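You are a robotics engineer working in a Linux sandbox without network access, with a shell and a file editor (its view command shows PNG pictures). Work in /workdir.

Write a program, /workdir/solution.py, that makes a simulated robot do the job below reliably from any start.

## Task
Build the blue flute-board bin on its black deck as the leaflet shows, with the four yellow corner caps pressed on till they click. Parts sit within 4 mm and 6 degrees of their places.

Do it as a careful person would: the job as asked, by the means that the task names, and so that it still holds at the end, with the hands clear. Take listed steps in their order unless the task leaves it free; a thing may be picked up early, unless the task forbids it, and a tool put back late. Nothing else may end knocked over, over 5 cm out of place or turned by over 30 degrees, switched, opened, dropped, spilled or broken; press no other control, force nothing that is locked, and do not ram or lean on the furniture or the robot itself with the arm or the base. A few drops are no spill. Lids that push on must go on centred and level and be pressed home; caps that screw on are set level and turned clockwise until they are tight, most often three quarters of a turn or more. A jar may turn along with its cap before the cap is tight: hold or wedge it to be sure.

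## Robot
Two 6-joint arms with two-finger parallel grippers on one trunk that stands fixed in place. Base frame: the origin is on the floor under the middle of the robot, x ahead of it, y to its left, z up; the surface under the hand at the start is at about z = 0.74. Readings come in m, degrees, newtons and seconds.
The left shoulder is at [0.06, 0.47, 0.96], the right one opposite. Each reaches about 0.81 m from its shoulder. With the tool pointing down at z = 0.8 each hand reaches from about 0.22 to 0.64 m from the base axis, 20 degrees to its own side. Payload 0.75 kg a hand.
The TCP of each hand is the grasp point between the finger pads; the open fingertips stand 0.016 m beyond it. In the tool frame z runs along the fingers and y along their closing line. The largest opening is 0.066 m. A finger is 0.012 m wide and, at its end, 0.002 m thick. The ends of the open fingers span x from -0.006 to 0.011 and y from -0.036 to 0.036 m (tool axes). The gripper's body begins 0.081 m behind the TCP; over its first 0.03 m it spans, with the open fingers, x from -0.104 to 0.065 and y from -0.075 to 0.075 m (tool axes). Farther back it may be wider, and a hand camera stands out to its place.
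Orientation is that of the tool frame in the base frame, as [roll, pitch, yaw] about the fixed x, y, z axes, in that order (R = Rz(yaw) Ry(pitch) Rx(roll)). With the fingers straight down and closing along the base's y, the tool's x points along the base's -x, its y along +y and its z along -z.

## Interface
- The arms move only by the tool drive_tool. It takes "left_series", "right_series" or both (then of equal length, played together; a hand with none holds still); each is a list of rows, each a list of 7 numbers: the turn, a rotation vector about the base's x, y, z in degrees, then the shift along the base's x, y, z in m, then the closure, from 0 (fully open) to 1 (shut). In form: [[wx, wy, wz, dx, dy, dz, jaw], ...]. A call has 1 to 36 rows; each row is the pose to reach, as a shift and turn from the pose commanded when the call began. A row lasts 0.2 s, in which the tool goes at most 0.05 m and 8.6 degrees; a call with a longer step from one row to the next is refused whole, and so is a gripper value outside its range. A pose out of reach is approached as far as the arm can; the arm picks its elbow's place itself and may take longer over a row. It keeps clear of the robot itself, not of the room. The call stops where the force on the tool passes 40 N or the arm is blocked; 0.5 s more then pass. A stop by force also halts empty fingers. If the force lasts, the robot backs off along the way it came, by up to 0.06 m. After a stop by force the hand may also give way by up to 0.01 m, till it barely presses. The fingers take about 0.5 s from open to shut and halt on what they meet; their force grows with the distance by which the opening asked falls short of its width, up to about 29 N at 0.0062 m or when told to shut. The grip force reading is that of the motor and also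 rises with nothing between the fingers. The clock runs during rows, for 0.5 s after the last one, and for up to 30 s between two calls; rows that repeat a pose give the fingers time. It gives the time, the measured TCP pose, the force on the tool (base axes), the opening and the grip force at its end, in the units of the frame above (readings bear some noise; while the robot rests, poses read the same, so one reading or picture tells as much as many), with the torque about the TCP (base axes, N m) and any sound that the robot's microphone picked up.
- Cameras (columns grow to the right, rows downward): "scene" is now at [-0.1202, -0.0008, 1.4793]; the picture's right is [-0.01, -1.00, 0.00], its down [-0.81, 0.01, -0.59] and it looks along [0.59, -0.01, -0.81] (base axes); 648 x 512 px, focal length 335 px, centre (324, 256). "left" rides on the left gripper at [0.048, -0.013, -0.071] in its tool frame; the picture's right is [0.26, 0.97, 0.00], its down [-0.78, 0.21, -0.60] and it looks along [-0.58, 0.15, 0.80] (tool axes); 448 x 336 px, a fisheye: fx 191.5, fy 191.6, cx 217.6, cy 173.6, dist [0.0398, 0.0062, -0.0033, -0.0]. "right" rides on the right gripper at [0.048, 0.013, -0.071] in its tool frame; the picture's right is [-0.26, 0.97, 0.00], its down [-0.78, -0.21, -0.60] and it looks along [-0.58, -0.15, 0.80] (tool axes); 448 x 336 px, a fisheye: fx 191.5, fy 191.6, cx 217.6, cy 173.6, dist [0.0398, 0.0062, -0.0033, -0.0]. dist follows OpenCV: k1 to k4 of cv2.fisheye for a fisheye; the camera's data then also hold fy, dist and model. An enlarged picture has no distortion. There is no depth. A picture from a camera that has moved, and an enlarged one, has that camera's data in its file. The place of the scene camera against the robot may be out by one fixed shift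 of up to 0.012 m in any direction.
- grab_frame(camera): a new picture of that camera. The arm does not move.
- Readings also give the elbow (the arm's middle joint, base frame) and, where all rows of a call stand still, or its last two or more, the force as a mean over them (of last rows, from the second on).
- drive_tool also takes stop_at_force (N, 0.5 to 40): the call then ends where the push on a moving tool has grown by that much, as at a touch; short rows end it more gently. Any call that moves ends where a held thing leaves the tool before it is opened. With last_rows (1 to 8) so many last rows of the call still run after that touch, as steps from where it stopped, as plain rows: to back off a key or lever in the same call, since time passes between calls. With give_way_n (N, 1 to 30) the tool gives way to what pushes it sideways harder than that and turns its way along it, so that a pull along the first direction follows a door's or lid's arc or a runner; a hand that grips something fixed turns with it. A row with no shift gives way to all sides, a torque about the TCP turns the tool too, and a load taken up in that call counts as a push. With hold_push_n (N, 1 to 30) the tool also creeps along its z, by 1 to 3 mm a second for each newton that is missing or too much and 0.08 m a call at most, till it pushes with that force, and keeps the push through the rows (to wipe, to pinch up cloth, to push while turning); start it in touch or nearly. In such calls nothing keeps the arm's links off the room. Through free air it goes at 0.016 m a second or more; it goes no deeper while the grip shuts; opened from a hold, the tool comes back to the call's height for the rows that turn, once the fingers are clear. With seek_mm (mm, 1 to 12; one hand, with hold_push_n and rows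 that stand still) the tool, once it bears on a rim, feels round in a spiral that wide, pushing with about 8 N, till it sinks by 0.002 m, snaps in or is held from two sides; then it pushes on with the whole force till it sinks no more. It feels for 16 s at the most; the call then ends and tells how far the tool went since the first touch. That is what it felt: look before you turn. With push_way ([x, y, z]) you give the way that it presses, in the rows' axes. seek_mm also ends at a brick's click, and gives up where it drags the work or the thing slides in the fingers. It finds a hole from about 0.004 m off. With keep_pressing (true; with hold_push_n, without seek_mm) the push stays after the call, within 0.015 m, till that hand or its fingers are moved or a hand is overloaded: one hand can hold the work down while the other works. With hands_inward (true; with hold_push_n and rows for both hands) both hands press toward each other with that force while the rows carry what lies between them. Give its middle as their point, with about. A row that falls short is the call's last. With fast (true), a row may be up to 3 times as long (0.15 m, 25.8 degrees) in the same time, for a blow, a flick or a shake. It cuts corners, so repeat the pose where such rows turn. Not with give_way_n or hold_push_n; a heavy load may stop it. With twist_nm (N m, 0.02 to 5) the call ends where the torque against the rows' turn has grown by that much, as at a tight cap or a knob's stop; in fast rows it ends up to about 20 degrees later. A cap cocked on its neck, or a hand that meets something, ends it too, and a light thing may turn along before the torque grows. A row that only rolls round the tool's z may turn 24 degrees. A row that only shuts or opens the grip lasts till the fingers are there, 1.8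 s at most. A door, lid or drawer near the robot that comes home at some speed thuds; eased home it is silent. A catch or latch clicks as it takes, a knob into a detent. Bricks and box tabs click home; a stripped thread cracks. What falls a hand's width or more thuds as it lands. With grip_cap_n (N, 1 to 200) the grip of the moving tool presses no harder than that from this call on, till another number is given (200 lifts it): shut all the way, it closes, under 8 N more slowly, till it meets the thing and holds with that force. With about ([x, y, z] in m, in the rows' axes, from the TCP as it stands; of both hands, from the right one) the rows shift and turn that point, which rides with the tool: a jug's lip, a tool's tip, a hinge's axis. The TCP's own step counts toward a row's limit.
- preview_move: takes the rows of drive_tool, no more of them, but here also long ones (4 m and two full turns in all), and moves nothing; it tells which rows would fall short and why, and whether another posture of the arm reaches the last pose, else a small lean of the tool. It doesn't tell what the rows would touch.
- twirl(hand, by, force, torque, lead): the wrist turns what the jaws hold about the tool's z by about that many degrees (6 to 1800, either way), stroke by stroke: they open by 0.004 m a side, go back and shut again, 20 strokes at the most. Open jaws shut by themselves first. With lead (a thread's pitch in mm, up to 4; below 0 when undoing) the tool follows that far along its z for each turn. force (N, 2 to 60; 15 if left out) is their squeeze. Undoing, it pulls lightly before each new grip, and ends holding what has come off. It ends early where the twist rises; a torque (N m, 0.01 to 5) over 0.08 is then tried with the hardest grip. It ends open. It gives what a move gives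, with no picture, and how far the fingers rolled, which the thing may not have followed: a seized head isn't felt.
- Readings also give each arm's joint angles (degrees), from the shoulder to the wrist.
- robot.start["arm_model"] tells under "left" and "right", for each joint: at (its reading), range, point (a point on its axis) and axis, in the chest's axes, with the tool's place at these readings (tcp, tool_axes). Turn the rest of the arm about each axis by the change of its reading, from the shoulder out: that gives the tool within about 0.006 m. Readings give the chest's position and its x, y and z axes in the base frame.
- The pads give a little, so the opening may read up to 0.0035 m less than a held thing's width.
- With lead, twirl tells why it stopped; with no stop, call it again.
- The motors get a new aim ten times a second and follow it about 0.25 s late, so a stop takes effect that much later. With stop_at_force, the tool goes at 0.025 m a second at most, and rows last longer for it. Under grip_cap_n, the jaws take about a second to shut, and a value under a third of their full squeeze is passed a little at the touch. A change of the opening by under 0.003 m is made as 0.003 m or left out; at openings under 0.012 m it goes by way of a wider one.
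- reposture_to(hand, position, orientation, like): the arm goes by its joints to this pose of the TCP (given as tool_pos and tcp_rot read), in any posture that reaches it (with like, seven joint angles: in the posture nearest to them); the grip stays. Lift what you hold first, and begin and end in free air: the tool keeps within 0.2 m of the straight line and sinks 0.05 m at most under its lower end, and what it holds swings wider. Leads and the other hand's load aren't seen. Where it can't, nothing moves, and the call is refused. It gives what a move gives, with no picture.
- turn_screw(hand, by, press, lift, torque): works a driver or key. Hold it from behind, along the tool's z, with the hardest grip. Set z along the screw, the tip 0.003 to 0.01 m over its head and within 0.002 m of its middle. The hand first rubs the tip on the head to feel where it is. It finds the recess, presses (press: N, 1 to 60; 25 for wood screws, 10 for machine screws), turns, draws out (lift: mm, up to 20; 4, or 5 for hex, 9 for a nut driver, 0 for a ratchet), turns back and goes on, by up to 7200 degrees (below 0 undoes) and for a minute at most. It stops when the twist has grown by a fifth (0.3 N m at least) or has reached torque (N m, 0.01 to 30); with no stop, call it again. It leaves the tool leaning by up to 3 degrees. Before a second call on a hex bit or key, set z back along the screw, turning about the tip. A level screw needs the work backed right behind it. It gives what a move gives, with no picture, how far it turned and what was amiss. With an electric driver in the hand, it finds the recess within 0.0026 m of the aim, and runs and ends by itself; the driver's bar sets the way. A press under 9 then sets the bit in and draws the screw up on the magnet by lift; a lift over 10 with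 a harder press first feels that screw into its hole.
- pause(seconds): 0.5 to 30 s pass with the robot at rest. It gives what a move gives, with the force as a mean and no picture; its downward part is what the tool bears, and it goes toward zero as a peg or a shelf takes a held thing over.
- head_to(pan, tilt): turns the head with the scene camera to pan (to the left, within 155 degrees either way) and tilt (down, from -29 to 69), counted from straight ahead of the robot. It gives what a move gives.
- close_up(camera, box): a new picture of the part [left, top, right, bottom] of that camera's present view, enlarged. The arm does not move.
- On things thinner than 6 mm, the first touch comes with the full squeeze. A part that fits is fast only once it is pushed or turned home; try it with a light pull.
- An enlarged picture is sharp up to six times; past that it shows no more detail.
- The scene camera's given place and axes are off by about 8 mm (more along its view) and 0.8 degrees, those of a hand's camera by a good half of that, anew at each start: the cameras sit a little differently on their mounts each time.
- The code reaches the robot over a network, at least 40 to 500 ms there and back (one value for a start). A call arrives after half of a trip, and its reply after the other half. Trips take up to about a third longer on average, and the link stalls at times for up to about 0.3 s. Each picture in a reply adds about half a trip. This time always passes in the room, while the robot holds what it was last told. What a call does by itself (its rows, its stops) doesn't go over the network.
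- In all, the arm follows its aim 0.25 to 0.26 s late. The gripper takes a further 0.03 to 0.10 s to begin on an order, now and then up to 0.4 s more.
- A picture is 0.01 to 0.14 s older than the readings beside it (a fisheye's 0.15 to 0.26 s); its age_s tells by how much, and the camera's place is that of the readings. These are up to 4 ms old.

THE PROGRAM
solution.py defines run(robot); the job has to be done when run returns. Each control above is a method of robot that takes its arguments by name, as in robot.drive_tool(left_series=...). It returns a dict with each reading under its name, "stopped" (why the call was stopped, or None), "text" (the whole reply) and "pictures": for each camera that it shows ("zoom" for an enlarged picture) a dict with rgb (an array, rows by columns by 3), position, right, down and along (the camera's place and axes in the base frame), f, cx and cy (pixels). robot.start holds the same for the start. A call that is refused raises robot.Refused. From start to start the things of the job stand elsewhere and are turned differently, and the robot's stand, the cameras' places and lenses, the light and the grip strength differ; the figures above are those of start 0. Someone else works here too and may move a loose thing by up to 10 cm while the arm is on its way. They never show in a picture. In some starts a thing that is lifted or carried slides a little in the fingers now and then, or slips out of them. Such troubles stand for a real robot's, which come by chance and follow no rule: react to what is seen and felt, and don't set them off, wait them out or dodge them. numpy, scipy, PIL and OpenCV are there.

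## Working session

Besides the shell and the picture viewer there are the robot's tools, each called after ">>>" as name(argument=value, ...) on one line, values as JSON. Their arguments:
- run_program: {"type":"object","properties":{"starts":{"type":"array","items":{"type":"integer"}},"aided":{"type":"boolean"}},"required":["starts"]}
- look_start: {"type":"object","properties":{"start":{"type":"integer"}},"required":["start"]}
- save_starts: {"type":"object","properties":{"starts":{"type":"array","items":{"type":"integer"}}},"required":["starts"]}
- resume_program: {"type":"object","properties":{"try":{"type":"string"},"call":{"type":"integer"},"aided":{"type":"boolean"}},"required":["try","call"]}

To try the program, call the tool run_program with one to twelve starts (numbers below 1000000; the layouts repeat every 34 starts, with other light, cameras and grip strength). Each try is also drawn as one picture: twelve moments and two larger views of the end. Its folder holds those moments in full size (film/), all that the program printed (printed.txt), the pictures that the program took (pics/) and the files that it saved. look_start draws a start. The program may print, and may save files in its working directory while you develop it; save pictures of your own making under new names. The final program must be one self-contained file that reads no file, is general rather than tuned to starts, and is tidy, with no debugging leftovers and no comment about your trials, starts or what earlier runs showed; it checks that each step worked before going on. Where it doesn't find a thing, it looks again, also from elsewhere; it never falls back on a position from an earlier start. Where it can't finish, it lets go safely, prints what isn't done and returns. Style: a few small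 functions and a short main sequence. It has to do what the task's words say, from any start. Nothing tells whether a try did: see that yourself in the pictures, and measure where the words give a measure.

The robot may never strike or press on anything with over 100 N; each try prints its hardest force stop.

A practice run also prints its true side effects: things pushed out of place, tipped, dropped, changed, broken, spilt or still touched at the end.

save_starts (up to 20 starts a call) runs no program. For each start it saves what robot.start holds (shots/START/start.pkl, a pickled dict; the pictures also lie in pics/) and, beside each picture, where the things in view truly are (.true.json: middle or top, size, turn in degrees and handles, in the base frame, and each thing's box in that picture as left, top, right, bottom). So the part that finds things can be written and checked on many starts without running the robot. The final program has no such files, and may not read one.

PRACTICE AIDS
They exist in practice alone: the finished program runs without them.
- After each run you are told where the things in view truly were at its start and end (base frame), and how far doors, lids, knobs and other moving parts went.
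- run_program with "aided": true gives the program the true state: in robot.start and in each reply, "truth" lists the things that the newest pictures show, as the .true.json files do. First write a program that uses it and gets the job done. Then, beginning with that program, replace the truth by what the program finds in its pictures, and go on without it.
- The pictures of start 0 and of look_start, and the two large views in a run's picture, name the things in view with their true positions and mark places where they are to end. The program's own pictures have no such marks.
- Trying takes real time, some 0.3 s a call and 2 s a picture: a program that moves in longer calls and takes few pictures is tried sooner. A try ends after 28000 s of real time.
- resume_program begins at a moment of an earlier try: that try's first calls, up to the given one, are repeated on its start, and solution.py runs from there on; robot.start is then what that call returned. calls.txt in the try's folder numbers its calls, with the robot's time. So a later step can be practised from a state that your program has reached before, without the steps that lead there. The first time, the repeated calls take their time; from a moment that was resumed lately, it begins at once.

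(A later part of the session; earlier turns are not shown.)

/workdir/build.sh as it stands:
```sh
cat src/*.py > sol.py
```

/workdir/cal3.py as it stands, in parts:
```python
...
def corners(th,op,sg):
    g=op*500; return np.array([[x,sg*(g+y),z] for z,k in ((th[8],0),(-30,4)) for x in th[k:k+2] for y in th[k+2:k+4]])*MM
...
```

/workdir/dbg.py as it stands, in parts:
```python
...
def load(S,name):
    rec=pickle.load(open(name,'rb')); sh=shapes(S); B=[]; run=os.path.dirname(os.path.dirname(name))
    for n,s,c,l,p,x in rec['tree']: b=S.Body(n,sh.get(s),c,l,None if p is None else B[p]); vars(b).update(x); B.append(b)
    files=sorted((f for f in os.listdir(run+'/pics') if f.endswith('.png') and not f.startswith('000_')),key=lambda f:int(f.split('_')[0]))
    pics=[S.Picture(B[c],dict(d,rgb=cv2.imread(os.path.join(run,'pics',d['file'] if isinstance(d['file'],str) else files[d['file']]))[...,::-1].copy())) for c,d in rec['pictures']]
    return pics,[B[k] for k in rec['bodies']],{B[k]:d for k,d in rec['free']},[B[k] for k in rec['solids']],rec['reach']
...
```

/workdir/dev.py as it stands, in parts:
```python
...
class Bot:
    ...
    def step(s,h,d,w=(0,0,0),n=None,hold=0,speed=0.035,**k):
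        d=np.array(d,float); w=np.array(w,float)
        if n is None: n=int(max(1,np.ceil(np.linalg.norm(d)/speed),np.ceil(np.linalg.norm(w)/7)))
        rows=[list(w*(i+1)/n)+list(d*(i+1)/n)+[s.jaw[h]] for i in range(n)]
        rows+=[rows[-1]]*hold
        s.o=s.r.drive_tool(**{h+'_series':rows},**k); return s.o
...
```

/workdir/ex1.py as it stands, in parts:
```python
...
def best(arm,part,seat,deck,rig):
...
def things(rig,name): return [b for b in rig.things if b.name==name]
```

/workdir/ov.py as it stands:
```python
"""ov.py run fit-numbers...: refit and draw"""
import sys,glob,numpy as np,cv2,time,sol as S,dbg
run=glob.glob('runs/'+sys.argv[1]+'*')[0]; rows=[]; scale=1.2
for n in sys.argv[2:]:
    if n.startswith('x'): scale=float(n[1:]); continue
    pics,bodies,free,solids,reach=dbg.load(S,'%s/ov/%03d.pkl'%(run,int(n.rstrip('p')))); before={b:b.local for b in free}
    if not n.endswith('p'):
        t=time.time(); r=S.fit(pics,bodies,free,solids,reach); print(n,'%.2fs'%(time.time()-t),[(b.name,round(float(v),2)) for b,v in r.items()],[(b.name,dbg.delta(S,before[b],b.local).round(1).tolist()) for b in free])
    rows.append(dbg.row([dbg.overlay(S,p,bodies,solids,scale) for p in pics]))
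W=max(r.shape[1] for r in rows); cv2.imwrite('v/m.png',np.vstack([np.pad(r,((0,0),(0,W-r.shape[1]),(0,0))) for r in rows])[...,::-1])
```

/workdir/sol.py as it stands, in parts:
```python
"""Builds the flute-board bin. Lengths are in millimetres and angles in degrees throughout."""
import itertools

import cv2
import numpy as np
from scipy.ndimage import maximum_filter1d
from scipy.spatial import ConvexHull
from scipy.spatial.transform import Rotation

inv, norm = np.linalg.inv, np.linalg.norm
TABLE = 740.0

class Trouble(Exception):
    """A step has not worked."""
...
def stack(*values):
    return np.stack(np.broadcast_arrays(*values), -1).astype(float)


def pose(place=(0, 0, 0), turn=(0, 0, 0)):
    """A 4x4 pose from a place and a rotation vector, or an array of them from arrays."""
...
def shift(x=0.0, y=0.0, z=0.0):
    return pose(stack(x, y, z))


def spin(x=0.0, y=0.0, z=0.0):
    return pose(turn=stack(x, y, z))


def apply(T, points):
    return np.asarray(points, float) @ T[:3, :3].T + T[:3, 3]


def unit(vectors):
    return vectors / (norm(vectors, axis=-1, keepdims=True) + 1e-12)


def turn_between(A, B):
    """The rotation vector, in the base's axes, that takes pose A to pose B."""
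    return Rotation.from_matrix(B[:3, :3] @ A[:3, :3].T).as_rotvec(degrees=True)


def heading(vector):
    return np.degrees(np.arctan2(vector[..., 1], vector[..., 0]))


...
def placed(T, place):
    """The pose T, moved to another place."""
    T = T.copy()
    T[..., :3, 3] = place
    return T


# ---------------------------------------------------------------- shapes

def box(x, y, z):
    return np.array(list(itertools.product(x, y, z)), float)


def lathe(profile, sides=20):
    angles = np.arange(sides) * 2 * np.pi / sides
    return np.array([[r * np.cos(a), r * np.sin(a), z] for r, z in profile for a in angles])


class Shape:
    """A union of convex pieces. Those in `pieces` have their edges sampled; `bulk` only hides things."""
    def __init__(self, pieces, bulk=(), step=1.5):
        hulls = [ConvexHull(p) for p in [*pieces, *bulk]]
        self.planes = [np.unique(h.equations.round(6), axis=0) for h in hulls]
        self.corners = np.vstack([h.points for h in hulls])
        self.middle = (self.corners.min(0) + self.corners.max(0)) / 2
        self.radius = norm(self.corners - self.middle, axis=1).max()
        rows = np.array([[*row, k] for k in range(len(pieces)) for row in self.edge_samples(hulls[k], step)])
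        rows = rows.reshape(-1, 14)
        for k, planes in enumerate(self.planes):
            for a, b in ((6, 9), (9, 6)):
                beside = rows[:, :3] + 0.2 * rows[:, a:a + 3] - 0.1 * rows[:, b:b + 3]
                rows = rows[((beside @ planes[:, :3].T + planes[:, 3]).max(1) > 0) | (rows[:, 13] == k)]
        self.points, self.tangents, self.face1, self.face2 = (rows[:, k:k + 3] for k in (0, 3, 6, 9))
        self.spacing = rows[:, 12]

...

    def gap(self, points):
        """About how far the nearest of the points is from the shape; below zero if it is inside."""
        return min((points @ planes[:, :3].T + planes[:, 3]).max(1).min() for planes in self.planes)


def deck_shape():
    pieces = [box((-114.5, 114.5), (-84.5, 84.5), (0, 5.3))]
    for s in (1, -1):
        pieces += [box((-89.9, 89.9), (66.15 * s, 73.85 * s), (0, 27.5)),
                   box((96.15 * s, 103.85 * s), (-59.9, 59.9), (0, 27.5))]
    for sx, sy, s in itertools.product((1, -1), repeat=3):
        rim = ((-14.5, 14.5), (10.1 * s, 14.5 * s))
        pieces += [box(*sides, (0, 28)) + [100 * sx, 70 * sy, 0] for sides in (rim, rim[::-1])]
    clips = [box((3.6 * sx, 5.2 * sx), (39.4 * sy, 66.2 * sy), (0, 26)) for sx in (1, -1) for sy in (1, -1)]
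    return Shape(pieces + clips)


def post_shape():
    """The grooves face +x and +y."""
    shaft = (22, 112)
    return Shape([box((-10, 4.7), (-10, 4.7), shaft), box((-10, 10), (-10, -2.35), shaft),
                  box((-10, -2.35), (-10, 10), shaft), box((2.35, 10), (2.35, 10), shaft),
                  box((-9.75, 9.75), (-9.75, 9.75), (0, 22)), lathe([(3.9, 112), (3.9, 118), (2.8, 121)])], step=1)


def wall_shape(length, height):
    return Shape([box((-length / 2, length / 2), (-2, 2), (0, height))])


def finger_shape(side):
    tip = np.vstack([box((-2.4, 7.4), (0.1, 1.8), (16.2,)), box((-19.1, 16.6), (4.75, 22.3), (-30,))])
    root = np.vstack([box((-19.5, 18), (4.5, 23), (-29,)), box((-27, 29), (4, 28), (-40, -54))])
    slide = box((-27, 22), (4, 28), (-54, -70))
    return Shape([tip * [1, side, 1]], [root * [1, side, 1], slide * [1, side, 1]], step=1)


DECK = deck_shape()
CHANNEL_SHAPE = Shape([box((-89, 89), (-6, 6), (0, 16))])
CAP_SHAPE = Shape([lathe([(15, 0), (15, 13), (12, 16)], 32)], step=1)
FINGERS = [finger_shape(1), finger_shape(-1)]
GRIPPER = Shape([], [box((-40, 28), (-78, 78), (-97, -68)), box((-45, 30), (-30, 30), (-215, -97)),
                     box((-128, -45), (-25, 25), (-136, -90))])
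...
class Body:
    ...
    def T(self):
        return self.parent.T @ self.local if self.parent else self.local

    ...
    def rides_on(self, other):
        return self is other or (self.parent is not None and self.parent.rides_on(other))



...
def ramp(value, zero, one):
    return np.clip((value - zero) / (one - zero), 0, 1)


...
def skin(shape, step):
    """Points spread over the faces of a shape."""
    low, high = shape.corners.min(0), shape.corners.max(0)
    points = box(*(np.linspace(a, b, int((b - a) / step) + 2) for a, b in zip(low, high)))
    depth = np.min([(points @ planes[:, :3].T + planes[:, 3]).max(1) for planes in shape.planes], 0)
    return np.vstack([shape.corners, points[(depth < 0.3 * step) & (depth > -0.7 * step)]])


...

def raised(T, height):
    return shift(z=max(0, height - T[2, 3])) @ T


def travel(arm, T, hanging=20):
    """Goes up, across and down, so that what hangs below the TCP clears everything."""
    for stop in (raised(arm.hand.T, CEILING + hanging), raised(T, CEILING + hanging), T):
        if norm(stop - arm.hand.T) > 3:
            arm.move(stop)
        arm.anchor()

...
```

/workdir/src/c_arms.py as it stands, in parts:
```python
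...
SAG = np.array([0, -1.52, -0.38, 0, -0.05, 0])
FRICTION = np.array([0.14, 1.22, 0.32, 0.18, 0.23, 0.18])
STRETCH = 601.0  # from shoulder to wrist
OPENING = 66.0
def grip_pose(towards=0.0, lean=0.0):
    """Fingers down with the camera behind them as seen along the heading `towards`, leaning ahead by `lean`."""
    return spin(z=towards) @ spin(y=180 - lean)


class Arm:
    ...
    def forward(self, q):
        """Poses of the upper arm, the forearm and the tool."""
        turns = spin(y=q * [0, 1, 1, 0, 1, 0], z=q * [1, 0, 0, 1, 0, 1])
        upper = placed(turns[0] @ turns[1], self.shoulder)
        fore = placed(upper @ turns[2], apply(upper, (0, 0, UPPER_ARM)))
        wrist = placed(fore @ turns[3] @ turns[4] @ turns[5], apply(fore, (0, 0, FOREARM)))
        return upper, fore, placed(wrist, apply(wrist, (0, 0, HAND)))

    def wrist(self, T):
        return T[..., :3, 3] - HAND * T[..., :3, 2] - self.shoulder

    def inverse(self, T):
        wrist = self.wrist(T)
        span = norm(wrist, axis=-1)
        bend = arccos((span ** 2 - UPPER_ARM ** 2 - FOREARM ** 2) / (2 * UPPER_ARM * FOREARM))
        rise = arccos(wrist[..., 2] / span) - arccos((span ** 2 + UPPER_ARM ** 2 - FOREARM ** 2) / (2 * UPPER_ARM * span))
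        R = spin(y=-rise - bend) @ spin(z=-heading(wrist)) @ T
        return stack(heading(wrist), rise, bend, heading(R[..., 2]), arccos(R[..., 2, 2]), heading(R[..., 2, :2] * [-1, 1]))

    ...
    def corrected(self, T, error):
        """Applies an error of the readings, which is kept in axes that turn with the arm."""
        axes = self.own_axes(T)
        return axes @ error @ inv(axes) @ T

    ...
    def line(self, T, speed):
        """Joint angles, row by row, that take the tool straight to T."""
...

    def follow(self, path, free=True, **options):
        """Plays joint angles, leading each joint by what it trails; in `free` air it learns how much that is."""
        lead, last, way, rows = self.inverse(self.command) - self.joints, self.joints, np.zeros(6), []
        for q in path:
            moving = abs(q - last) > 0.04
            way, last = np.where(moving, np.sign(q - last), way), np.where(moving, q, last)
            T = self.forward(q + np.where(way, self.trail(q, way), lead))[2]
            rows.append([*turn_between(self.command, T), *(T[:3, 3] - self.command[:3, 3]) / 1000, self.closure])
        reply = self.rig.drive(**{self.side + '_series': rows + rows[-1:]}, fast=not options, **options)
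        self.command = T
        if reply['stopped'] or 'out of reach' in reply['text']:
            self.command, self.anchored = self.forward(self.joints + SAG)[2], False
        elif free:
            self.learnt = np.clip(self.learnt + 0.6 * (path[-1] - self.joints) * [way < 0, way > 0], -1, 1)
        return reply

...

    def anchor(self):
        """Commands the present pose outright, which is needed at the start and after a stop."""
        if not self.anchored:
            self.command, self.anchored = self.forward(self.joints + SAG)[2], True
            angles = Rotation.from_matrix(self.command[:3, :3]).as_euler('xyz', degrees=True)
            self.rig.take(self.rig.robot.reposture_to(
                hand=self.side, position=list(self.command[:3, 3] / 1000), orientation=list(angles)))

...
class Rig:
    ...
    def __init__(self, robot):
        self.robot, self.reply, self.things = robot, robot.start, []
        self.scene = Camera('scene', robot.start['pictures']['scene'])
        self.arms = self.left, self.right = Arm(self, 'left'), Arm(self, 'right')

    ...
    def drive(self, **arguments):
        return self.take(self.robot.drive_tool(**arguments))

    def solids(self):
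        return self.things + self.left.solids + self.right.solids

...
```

View /workdir/runs/016_start2/film.png

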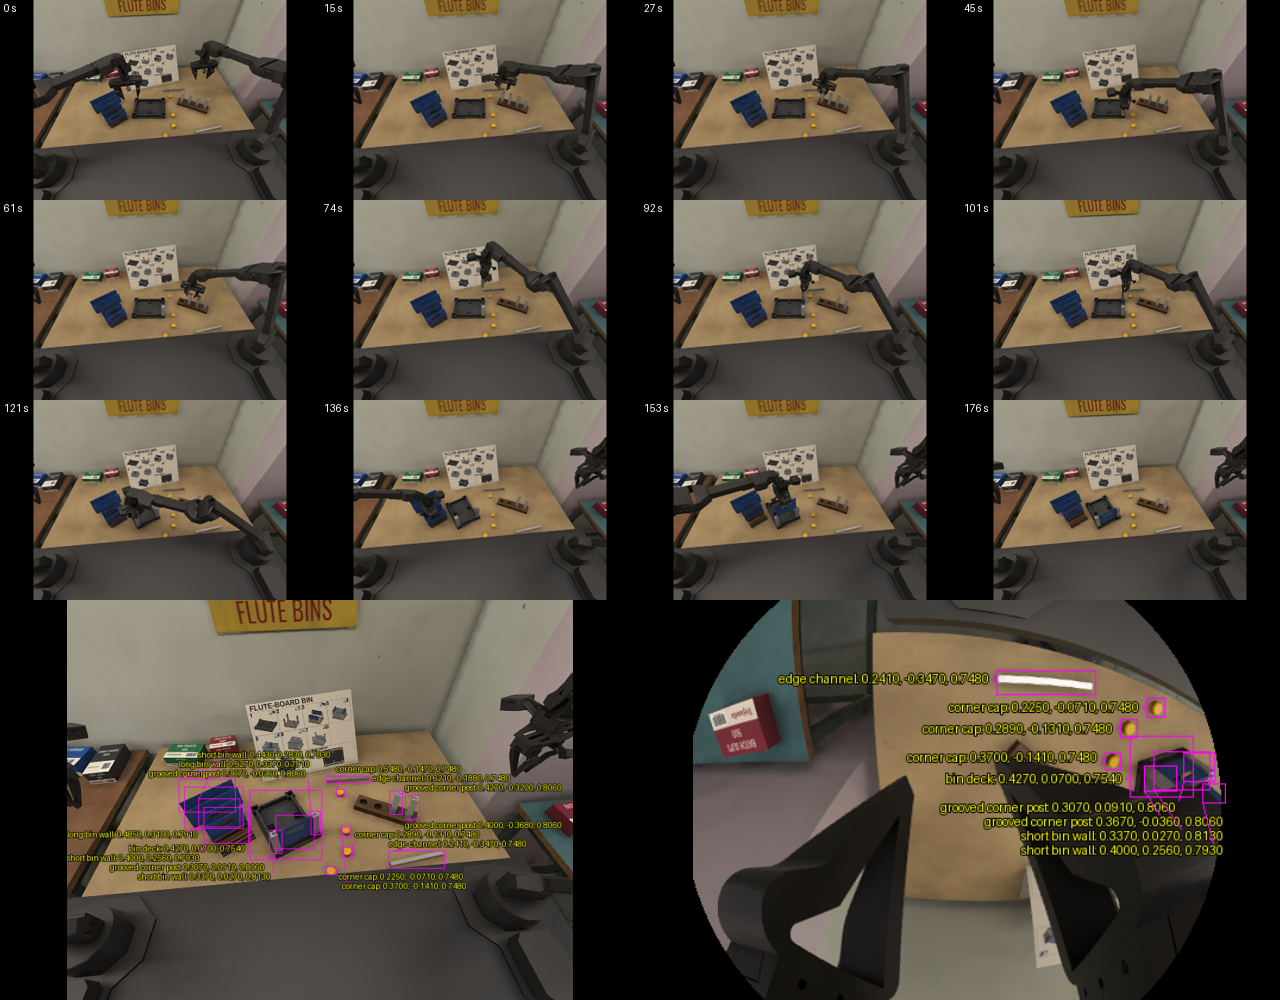

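```bash
cd /workdir && grep "fit#" runs/016_start2/log.txt | sed -n '13,17p;31,36p' | cut -c1-100; python ov.py 016_start2 15 34 x1.1
```

```text
[60 50s] fit#012 0.2s deck=0.86 post=0.92 | post[-0.0 0.2 -0.3 1.2 -0.4 0.1]
[66 55s] fit#013 0.1s post=0.83 post=0.63 post=0.76 | hand[-1.0 0.7 -7.4 -1.4 0.1 -0.3]
[71 57s] fit#014 0.2s post=0.78 post=0.77 post=0.72 | hand[0.6 -0.4 0.9 -0.1 0.2 -0.2] post[-0.7 -0.
[75 60s] fit#015 0.3s post=0.75 post=0.72 post=0.72 | 
[84 67s] fit#016 0.2s post=0.79 | hand[-0.4 -0.1 -0.7 0.1 0.0 0.1] grip[-0.2 1.0 0.5 0.7 -0.2 -0.2]
[150 129s] fit#030 0.3s deck=0.86 post=0.84 post=0.93 | post[0.1 -0.2 0.9 0.1 0.0 -0.2]
[158 137s] fit#031 0.1s wall=0.75 wall=0.56 wall=0.61 wall=0.85 wall=0.38 | hand[1.6 0.6 -5.0 4.9 -1
[163 140s] fit#032 0.2s wall=0.92 wall=0.71 wall=0.77 wall=0.84 wall=0.40 | hand[2.8 1.4 2.0 -0.3 0.
[167 143s] fit#033 0.2s wall=0.93 wall=0.73 wall=0.86 wall=0.85 wall=0.56 | hand[0.4 1.1 -0.3 -0.4 0
[176 151s] fit#034 0.2s wall=0.94 | hand[-1.3 -3.4 -3.0 0.4 0.0 0.6] grip[0.3 -0.5 1.0 -0.4 -0.1 -0.
[180 155s] fit#035 0.1s deck=0.88 post=0.73 post=0.70 | hand[3.6 -0.9 0.2 1.1 -0.8 2.5]
15 0.27s [('post', 0.75), ('post', 0.72), ('post', 0.72)] [('right hand', [0.5, 0.4, -0.4, -0.1, 0.2, -0.3]), ('grip', [0.0, -0.0, 0.0, 0.0, -0.0, 0.0]), ('post', [-0.2, 0.0, 0.1, 0.0, 0.1, 0.3]), ('post', [0.0, -0.1, 0.1, -0.0, -0.0, 0.1]), ('post', [-0.1, 0.0, -0.1, 0.0, 0.1, -0.1])]
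34 0.13s [('short wall', 0.94)] [('left hand', [-1.3, -3.4, -3.0, 0.4, 0.0, 0.6]), ('grip', [0.3, -0.5, 1.0, -0.4, -0.1, -0.2])]
```

View /workdir/v/m.png

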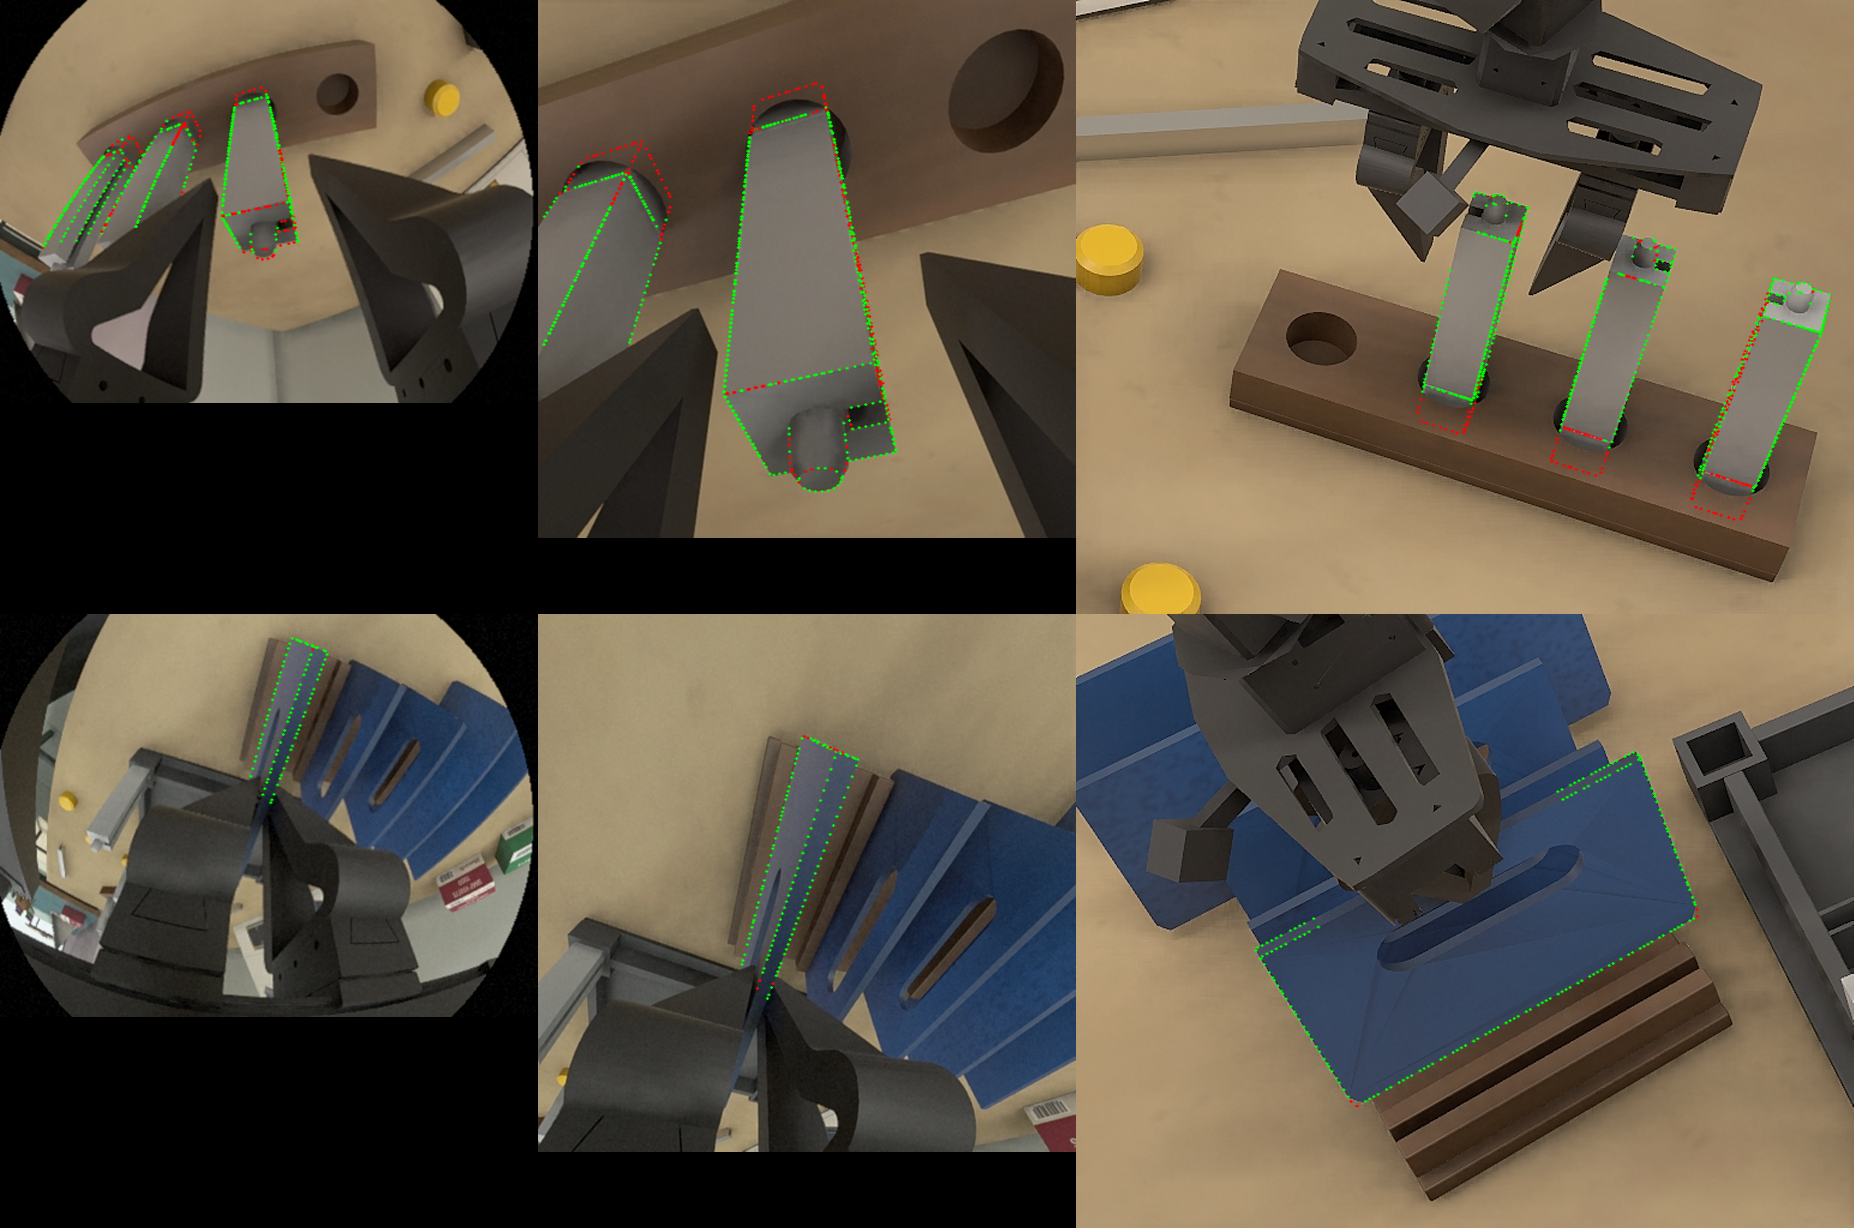

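```bash
cd /workdir && cat > meas.py <<'E'
import sys,glob,numpy as np,cv2,sol as S,dbg
from scipy.optimize import minimize
def scene(n,run='016_start2'):
    pics,bodies,free,solids,reach=dbg.load(S,'%s/ov/%03d.pkl'%(glob.glob('runs/'+run+'*')[0],n)); S.fit(pics,bodies,free,solids,reach); return pics,bodies,free,solids
def ray(p,u,v,z,frame,ox=1076,oy=0,s=1.2):
    q=(np.array([(u-ox+.5)/s-.5,(v-oy+.5)/s-.5])-p.centre)/p.focal; T=p.camera.T; d=T[:3,:3]@[*q,1]
    return S.apply(S.inv(frame),T[:3,3]+d*(740+z-T[2,3])/d[2]).round(1)
if __name__=='__main__':
    pics,b,_,_=scene(15); ps=np.array([x.T[:3,3] for x in b]); print(ps)
    u=S.unit(ps[0]-ps[2]); F=S.pose((*(ps[0]-27.5*u)[:2],740),(0,0,S.heading(u)))
    print([ray(pics[2],*a,0,F) for a in [(1230,406),(1774,581)]])
    for z in (24,26,28): print(z,[ray(pics[2],*a,z,F) for a in [(1233,371),(1280,270),(1816,433),(1788,548),(1286,338),(1357,338)]])
    pics,b,_,so=scene(34); w=[x for x in so if 'wall' in x.name and x.parent is None]; ps=np.array([x.T[:3,3] for x in w]); print(ps)
    mid=[x for x in w if abs(x.T[0,3]-443)<9][0]; F=S.placed(mid.T,(*mid.T[:2,3],740))
    print([ray(pics[2],*a,0,F,oy=614) for a in [(1431,1200),(1732,1023)]])
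    for z in (8,): print(z,[ray(pics[2],*a,z,F,oy=614) for a in [(1426,1188),(1729,1010),(1418,1172)]])
    for z in (20,24,28): print(z,[ray(pics[2],*a,z,F,oy=614) for a in [(1405,1158),(1396,1140),(1388,1125),(1378,1110),(1711,978),(1700,966)]])
E
python meas.py
```

```text
[[ 452.59 -271.39  746.45]
 [ 426.86 -319.82  746.11]
 [ 400.41 -368.04  745.73]]
[array([109.8,  26.5,   0. ]), array([-109.8,   28.8,    0. ])]
24 [array([110.2,  28.2,  24. ]), array([109.4, -31.8,  24. ]), array([-109.9,  -29.1,   24. ]), array([-109.2,   30.9,   24. ]), array([95.8,  3.2, 24. ]), array([69.2, -7.8, 24. ])]
26 [array([109.8,  29.8,  26. ]), array([109. , -29.9,  26. ]), array([-109.6,  -27.3,   26. ]), array([-108.9,   32.6,   26. ]), array([95.5,  5. , 26. ]), array([69. , -6.1, 26. ])]
28 [array([109.4,  31.5,  28. ]), array([108.6, -28.1,  28. ]), array([-109.4,  -25.4,   28. ]), array([-108.7,   34.2,   28. ]), array([95.2,  6.7, 28. ]), array([68.7, -4.3, 28. ])]
[[484.91 310.67 747.78]
 [527.29 337.19 747.99]
 [400.06 256.36 748.51]
 [442.47 283.25 748.2 ]]
[array([ -58.9, -117.1,    0.1]), array([  60.5, -116.3,   -0.1])]
8 [array([ -58.3, -117.1,    8.1]), array([  61.1, -116.1,    7.9]), array([ -58. , -109.4,    8.1])]
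20 [array([ -59.2, -110. ,   20.1]), array([ -58.8, -101.3,   20.1]), array([-58.7, -93.8,  20.1]), array([-59.2, -85.9,  20.1]), array([  60.7, -108. ,   19.9]), array([  60. , -100.7,   19.9])]
24 [array([ -59.1, -113. ,   24.1]), array([ -58.8, -104.3,   24.1]), array([-58.6, -96.8,  24.1]), array([-59.1, -88.9,  24.1]), array([  60.2, -111. ,   23.9]), array([  59.4, -103.7,   23.9])]
28 [array([ -59. , -115.9,   28.1]), array([ -58.7, -107.2,   28.1]), array([-58.5, -99.9,  28.1]), array([-59. , -92. ,  28.1]), array([  59.6, -113.9,   27.9]), array([  58.8, -106.7,   27.9])]
```

```bash
cd /workdir && python - <<'E'
p='src/a_geometry.py'; s=open(p).read()
s=s.replace("import itertools\n\nimport cv2\nimport numpy as np\nfrom scipy.ndimage import maximum_filter1d\nfrom scipy.spatial import ConvexHull\n",
"import itertools\nfrom collections import namedtuple\n\nimport cv2\nimport numpy as np\nfrom scipy.ndimage import maximum_filter1d\nfrom scipy.sparse import csr_matrix\nfrom scipy.sparse.csgraph import dijkstra\nfrom scipy.spatial import ConvexHull, cKDTree\n")
s=s.replace("""        self.corners = np.vstack([h.points for h in hulls])
""","""        self.pieces = [h.points for h in hulls]
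        self.corners = np.vstack(self.pieces)
""")
a=s.index("    def gap(self, points):"); b=s.index("def deck_shape")
s=s[:a]+'''    def skin(self, step):
        """Points spread over the faces."""
        points = box(*(np.linspace(a, b, int((b - a) / step) + 2) for a, b in zip(self.corners.min(0), self.corners.max(0))))
        depth = np.min([(points @ planes[:, :3].T + planes[:, 3]).max(1) for planes in self.planes], 0)
        return np.vstack([self.corners, points[(depth < 0.3 * step) & (depth > -0.7 * step)]])


'''+s[b:]
s=s.replace('''def wall_shape(length, height):
    return Shape([box((-length / 2, length / 2), (-2, 2), (0, height))])
''','''def wall_shape(length, height):
    end = length / 2
    return Shape([np.vstack([box((-end, end), (-2, 2), (3, height)), box((3 - end, end - 3), (-2, 2), (0,))])])


def rack_shape():
    ribs = [box((-60, 60), (y + 3 * s, y + 12 * s), (0, 23)) for y in range(-100, 101, 50) for s in (1, -1)]
    return Shape([box((-60, 60), (-117, 117), (0, 8))], ribs)
''')
s=s.replace('''DECK = deck_shape()
CHANNEL_SHAPE = Shape([box((-89, 89), (-6, 6), (0, 16))])
CAP_SHAPE = Shape([lathe([(15, 0), (15, 13), (12, 16)], 32)], step=1)
''','')
s=s.replace('''def wrapped''','''def wrapped''')
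s=s.replace('''# ---------------------------------------------------------------- shapes
''','''def raised(T, height):
    return shift(z=max(0, height - T[2, 3])) @ T


def on_table(x, y, yaw):
    return pose(stack(x, y, TABLE), stack(0, 0, yaw))


# ---------------------------------------------------------------- shapes
''')
open(p,'w').write(s)

p='src/c_arms.py'; s=open(p).read()
s=s.replace("STRETCH = 601.0","STIFFNESS = np.array([5.2, 5.2, 5.2, 2, 2, 2])  # N m for each degree\nSTRETCH = 601.0")
a=s.index("    def follow(self, path"); b=s.index("    def anchor(self)")
s=s[:a]+'''    def play(self, commands, **options):
        """Commands one set of joint angles after the other; tells whether all were played."""
        for first in range(0, len(commands), 30):
            poses = [self.forward(q)[2] for q in commands[first:first + 30]]
            rows = [[*turn_between(self.command, T), *(T - self.command)[:3, 3] / 1000, self.closure] for T in poses]
            reply = self.rig.drive(**{self.side + '_series': rows + rows[-1:]}, fast=not options, **options)
            self.command = poses[-1]
            if reply['stopped'] or 'out of reach' in reply['text']:
                self.command, self.anchored = self.forward(self.joints + SAG)[2], False
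                return False
        return True

    def follow(self, path, free=True, **options):
        """Leads each joint along the path by what it trails; in `free` air it learns how much that is."""
        lead, last, way, commands = self.inverse(self.command) - self.joints, self.joints, np.zeros(6), []
        for q in path:
            moving = abs(q - last) > 0.04
            way, last = np.where(moving, np.sign(q - last), way), np.where(moving, q, last)
            commands.append(q + np.where(way, self.trail(q, way), lead))
        if self.play(commands, **options) and free:
            self.learnt = np.clip(self.learnt + 0.6 * (path[-1] - self.joints) * [way < 0, way > 0], -1, 1)

    def move(self, T, speed=40, **options):
        self.learnt *= self.anchored * np.exp(-norm(T[:3, 3] - self.hand.T[:3, 3]) / 300)
        self.follow(self.line(T, speed), **options)

    def press(self, force):
        """Pushes straight down with that force through the joints' springs, then eases off."""
        heights = np.array([self.forward(self.joints + step)[2][2, 3] for step in np.eye(7, 6) / 10])
        levers = np.degrees(heights[6] - heights[:6]) / 100
        slack = self.joints + self.trail(self.joints, np.clip(levers * 20, -1, 1))
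        self.play([slack + part * force * levers / STIFFNESS for part in (0.2, 0.4, 0.6, 0.8, 1, 1)])
        self.play([self.joints + self.trail(self.joints, np.zeros(6))])

'''+s[b:]
open(p,'w').write(s)
E
rm src/e_handling.py
cat > src/d_parts.py <<'E'


# ---------------------------------------------------------------- the parts

def grasps(height, headings, leans, offsets=(0,), aside=0):
    """Poses of the tool on a part, each with what it costs: the first lean and the first offset are best."""
    return [(spin(z=towards) @ shift(offset, aside, height) @ grip_pose(0, lean),
             abs(lean - leans[0]) / 15 + abs(offset - offsets[0]) / 30)
            for towards, lean, offset in itertools.product(headings, leans, offsets)]


class Kind:
    """A kind of thing. `width` is what the jaws close on, `holds` are for carrying it and `handles` for dragging
    the deck by it, `entry` is how far above its seat it engages, and `twins` how many of its turns are alike."""

    def __init__(self, name, shape, colour, width=0.0, holds=(), handles=(), entry=0, twins=1):
        self.name, self.shape, self.colour, self.width = name, shape, colour, width
        self.holds, self.handles, self.entry = holds, handles, entry
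        self.twins = spin(z=np.arange(twins) * 360 / twins)
        self.foot = shape.corners[shape.corners[:, 2] < 1]


ALONG, ACROSS = (0, 180), (90, 270)
SILLS = [grasp for side in (1, -1) for grasp in grasps(27, ALONG, (10, 30, 45), (-50,), 70 * side)
         + grasps(27, ACROSS, (10, 30, 45), (-25,), 100 * side)]
DECK = Kind('deck', deck_shape(), 'black', 7.7, handles=SILLS, twins=2)
STAND = Kind('stand', Shape([box((-110, 110), (-30, 30), (0, 26.5))]), 'brown')
RACK = Kind('rack', rack_shape(), 'brown')
POST = Kind('post', post_shape(), 'grey', 20, grasps(100, ALONG + ACROSS, (10, 0, 20, 30, 45, 60, 70)),
            grasps(100, ALONG + ACROSS, (10, 40)), entry=23)
LONG_WALL = Kind('long wall', wall_shape(189, 87), 'blue', 4, grasps(81, ALONG, (10, 0, 20, 30), (0, -20, -40)),
                 grasps(81, ALONG, (10, 30), (-35,)), entry=90, twins=2)
SHORT_WALL = Kind('short wall', wall_shape(129, 89.5), 'blue', 4, grasps(84, ALONG, (10, 0, 20, 30), (0, -15)),
                  grasps(84, ALONG, (10, 30), (-10,)), entry=90, twins=2)
CHANNEL = Kind('channel', Shape([box((-89, 89), (-6, 6), (0, 16))]), 'grey', 12,
               grasps(19, ALONG, (10, 0, 20, 30, 40), (-20, 0, -40)), entry=14, twins=2)
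CAP = Kind('cap', Shape([lathe([(15, 0), (15, 13), (12, 16)], 32)], step=1), 'yellow', 30,
           grasps(19, range(0, 360, 30), (10, 0, 20, 30, 40)), entry=9, twins=12)

CORNERS = shift([-100, 100, 100, -100], [-70, -70, 70, 70]) @ spin(z=[0, 90, 180, 270])
STEPS = [(POST, CORNERS @ shift(z=5.3)),
         (LONG_WALL, shift(0, [-70, 70], 27.5)),
         (SHORT_WALL, shift([-100, 100], 0, 27.5) @ spin(z=90)),
         (SHORT_WALL, shift([0], 0, 5.3) @ spin(z=90)),
         (CHANNEL, shift(0, [-70, 70], 100.5)),
         (CAP, CORNERS @ shift(z=117.3))]
IN_STAND = [(POST, shift(x, 0, 6)) for x in (-82.5, -27.5, 27.5, 82.5)]
IN_RACK = [(SHORT_WALL if y < 25 else LONG_WALL, shift(0, y, 8)) for y in range(-100, 101, 50)]


class Thing(Body):
    def __init__(self, kind, local=None, parent=None):
        super().__init__(kind.name, kind.shape, kind.colour, local, parent)
        self.kind = kind


def corners_of(*bodies):
    return np.vstack([apply(body.T, body.shape.corners) for body in bodies])
E
cat > src/e_maps.py <<'E'


# ---------------------------------------------------------------- maps of the table

CELL, MAP_CORNER, MAP_SHAPE = 2.0, np.array([60, -700]), (720, 480)  # rows run along y, columns along x


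def cells(points):
    return np.int32((points[..., :2] - MAP_CORNER) / CELL + 0.5)


def read(chart, points):
    column, row = np.moveaxis(cells(points), -1, 0)
    return chart[row.clip(0, MAP_SHAPE[0] - 1), column.clip(0, MAP_SHAPE[1] - 1)]


def spread(poses, points):
    """The points as they lie under each of the poses."""
    return points @ np.swapaxes(poses[..., :3, :3], -1, -2) + poses[..., None, :3, 3]


def grown(chart, by):
    size = 2 * int(by / CELL) + 1
    return cv2.dilate(chart.astype(np.float32), cv2.getStructuringElement(cv2.MORPH_ELLIPSE, (size, size)))


def distances(mask):
    return CELL * cv2.distanceTransform(np.uint8(~mask), cv2.DIST_L2, 5).clip(0, 500)


def relief(things):
    """How high the things stand over each cell, with a margin round them."""
    heights = np.zeros(MAP_SHAPE, np.float32)
    for piece in sorted((apply(t.T, piece) for t in things for piece in t.shape.pieces), key=lambda p: p[:, 2].max()):
        cv2.fillConvexPoly(heights, cv2.convexHull(cells(piece)), piece[:, 2].max() - TABLE)
    return grown(heights, 4)
E
cat > src/g_planning.py <<'E'


# ---------------------------------------------------------------- planning

FINGER_SKIN = FINGERS[0].skin(10)
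GRIPPER_SKIN = np.vstack([GRIPPER.skin(14) * [1.08, 1.04, 1] + [0, 0, 4], box((36, 50, 68), (-28, -10, 10, 28), (-66, -95))])
GRIP_COST = 3.0
Way = namedtuple('Way', 'arm part grasp seat cost')


def has_room(poses, kind, heights):
    """Whether the gripper, open for that kind of part, stays above the relief at each pose."""
    finger = FINGER_SKIN + [0, kind.width / 2 + 10, 0]
    points = spread(np.float32(poses), np.float32(np.vstack([finger, finger * [1, -1, 1], GRIPPER_SKIN])))
    return (points[..., 2] - TABLE > read(heights, points)).all(-1)


def strain(arm, poses):
    """What each pose costs the arm; infinite where it is out of reach."""
    costs, near = np.full(len(poses), np.inf), norm(arm.wrist(poses), axis=1) < 640
    if near.any():
        aims = arm.corrected(poses[near], inv(arm.error))
        span, (roll, pitch, twist) = norm(arm.wrist(aims), axis=1), abs(arm.inverse(aims)[:, 3:]).T
        cost = 2 * ramp(span, 555, 595) ** 2 + ramp(pitch, 40, 18) + ramp(roll, 45, 110) + 2 * ramp(twist, 80, 150)
        fine = (span > 200) & (span < 595) & (pitch > 18) & (pitch < 118) & (roll < 110) & (twist < 150)
        costs[near] = np.where(fine, cost, np.inf)
    return costs


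def surroundings(rig, *without):
    """The relief of all that is not on the deck."""
    return np.maximum(rig.room, relief(t for t in rig.things if not t.rides_on(rig.deck) and t not in without))


def picks(rig, part):
    """The arms and grasps that can take a part, the deck aside."""
    poses, heights = part.T @ np.array([grasp for grasp, _ in part.kind.holds]), surroundings(rig, part)
    room = has_room(poses, part.kind, heights)
    return [Way(arm, part, grasp, None, cost + more) for arm in rig.arms
            for (grasp, cost), more, free in zip(part.kind.holds, strain(arm, poses), room) if free and more < np.inf]


def ways_to(rig, kind, seats):
    """All ways to take a part of that kind and set it in one of the seats."""
    parts = [t for t in rig.things if t.kind is kind and not t.rides_on(rig.deck)]
    places, built = np.concatenate([seat @ kind.twins for seat in seats]), relief(rig.on(rig.deck))
    return [way._replace(seat=seat) for part in parts for way in picks(rig, part)
            for seat in places[has_room(rig.deck.T @ places @ way.grasp, kind, built)]]


def costs_with(ways, decks):
    """What each way costs with the deck at each of the poses."""
    known = {}
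    for way in ways:
        tool = way.seat @ shift(z=way.part.kind.entry) @ way.grasp
        key = way.arm, (tool.round(2) + 0.0).tobytes()
        if key not in known:
            known[key] = np.float32(strain(way.arm, decks @ tool))
        yield way.cost + known[key]


def best_way(rig, ways, deck):
    """The cheapest way that has room both at the part and at its seat with the deck at that pose, and its cost."""
    costs, built, around = np.ravel(list(costs_with(ways, deck[None]))), relief(rig.on(rig.deck)), surroundings(rig)
    for k in np.argsort(costs)[:np.isfinite(costs).sum()]:
        way = ways[k]
        if (has_room(deck @ way.seat @ way.grasp, way.part.kind, around)
                and has_room(rig.deck.T @ inv(deck) @ way.part.T @ way.grasp, way.part.kind, built)):
            return way, costs[k]
    return None, np.inf


def gaps(poses, points, mask):
    """How far the points stay from the mask under each pose."""
    chart = distances(mask)
    return np.concatenate([read(chart, spread(some, points)).min(1) for some in np.array_split(poses, 20)])


def footprint(kind):
    low, high = kind.shape.corners.min(0), kind.shape.corners.max(0)
    return box(*(np.linspace(low[k], high[k], int((high - low)[k] / 22) + 2) for k in (0, 1)), (0,))


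def deck_poses(rig):
    """The deck's present pose and all others that have room, with a price for coming near other things."""
    own, points = relief([rig.deck]) > 0, footprint(DECK)
    fixed = relief(t for t in rig.things if t not in rig.loose() and not t.rides_on(rig.deck)) > 0
    barred = fixed | (grown(rig.floor | own, 16) == 0) | (rig.room > 0)
    poses = on_table(*box(range(210, 700, 18), range(-400, 450, 18), range(0, 360, 9)).T)
    poses = poses[read(distances(barred), poses[:, :3, 3]) > 85]
    poses = np.concatenate([[rig.deck.T], poses[gaps(poses, points, barred) > 7]])
    to_fixed, to_loose = gaps(poses, points, barred), gaps(poses, points, relief(rig.loose()) > 0)
    return poses, 1.5 * ramp(to_fixed, 30, 5) + ramp(to_loose, 30, 5) + 6 * (to_loose < 5)


def handles(rig):
    """The ways to take hold of the deck, by a sill or by a part that is in it."""
    found = []
    for part in rig.on(rig.deck):
        heights = relief(t for t in rig.on(rig.deck) if t is not part)
        found += [Way(arm, part, grasp, inv(rig.deck.T) @ part.T, cost) for grasp, cost in part.kind.handles
                  if has_room(part.T @ grasp, part.kind, heights) for arm in rig.arms]
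    return found


def drag_graph(rig, poses, prices, holds):
    """Nodes are the deck's poses, first at rest and then once for each handle; links take hold, drag or let go."""
    count, around, links = len(poses), surroundings(rig), []
    marks = np.hstack([poses[:, :2, 3], 120 * poses[:, :2, 0]])
    pairs = cKDTree(marks).query_pairs(28, output_type='ndarray')
    a, b = np.vstack([pairs, pairs[:, ::-1]]).T
    lengths = norm(marks[a] - marks[b], axis=1) / 200
    for k, way in enumerate(holds, 1):
        tools = poses @ way.seat @ way.grasp
        costs = strain(way.arm, tools)
        for some in np.array_split(np.flatnonzero(np.isfinite(costs)), 10):
            costs[some[~has_room(tools[some], way.part.kind, around)]] = np.inf
        fine = np.isfinite(costs)
        nodes, steps = np.flatnonzero(fine), fine[a] & fine[b]
        links += [(GRIP_COST + (way.cost + costs[nodes]) / 2, nodes, k * count + nodes),
                  (0.01 + prices[nodes], k * count + nodes, nodes),
                  (lengths[steps] * (1 + 3 * prices + costs)[b[steps]], k * count + a[steps], k * count + b[steps])]
    weights, sources, targets = (np.concatenate(column) for column in zip(*links))
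    return csr_matrix((weights, (sources, targets)), shape=[count * (len(holds) + 1)] * 2)


def best_drag(rig, ways):
    """The handle and path of the first drag toward the best pose for the open seats; none if the deck is there."""
    (poses, prices), holds = deck_poses(rig), handles(rig)
    efforts, before = dijkstra(drag_graph(rig, poses, prices, holds), indices=0, return_predecessors=True)
    goals = np.flatnonzero(np.isfinite(efforts[:len(poses)]))
    goals = goals[::len(goals) // 2500 + 1]
    by_seat = {}
    for way, costs in zip(ways, costs_with(ways, poses[goals])):
        key = tuple(way.seat[:3, 3].round())
        by_seat[key] = np.minimum(by_seat.get(key, np.inf), costs)
    costs = np.array(list(by_seat.values()))
    totals = efforts[goals] + costs.min(0) + np.minimum(costs - np.nan_to_num(costs.min(0)), GRIP_COST).sum(0)
    for node in goals[np.argsort(totals)[:min(300, np.isfinite(totals).sum())]]:
        if best_way(rig, ways, poses[node])[0]:
            trail = []
            while node > 0:
                trail, node = [divmod(node, len(poses))] + trail, before[node]
            first = list(itertools.takewhile(lambda step: step[0], trail))
            return (holds[first[0][0] - 1], poses[[step[1] for step in first]]) if first else (None, None)
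    raise Trouble('the deck cannot be brought within reach')


def way_aside(rig, part, path):
    """A way to lay a small part down well away from the deck's path and from all other things."""
    busy = (surroundings(rig, part) > 0) | ~rig.floor
    busy[tuple(cells(spread(path, footprint(DECK))).reshape(-1, 2).T[::-1])] = True
    spots = on_table(*box(range(220, 700, 20), range(-640, 660, 20), range(0, 360, 30)).T)
    room = gaps(spots, footprint(part.kind), busy)
    spots, prices = spots[room > 15], (4 * ramp(room, 60, 15) + 4 * ramp(abs(spots[:, 1, 3]), 450, 100))[room > 15]
    built, around = relief(rig.on(rig.deck)), np.maximum(surroundings(rig, part), relief(rig.on(rig.deck)))
    for way in sorted(picks(rig, part), key=lambda way: way.cost):
        costs = prices + strain(way.arm, spots @ way.grasp)
        for spot in spots[np.argsort(costs)[:min(50, np.isfinite(costs).sum())]]:
            if has_room(part.T @ way.grasp, part.kind, built) and has_room(spot @ way.grasp, part.kind, around):
                return way._replace(seat=spot)
    return None


def in_the_way(rig, path):
    """The small parts that the deck would push on its path."""
    points = spread(path, footprint(DECK))
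    return [part for part in rig.loose() if read(relief([part]), points).any()]
E
python - <<'E'
p='/workdir/src/c_arms.py'; s=open(p).read()
s=s.replace("""        self.robot, self.reply, self.things = robot, robot.start, []
""","""        self.robot, self.reply, self.things = robot, robot.start, []
        self.deck = self.floor = self.room = None
""")
s=s.replace("""    def solids(self):
""","""    def on(self, base):
        return [thing for thing in self.things if thing.rides_on(base)]

    def loose(self):
        return [thing for thing in self.things if thing.kind.holds and not thing.parent]

    def solids(self):
""")
open(p,'w').write(s)
E
sh build.sh; python -c "
import sol as S; print(len(S.FINGER_SKIN),len(S.GRIPPER_SKIN))"
```

```text
136 552
```

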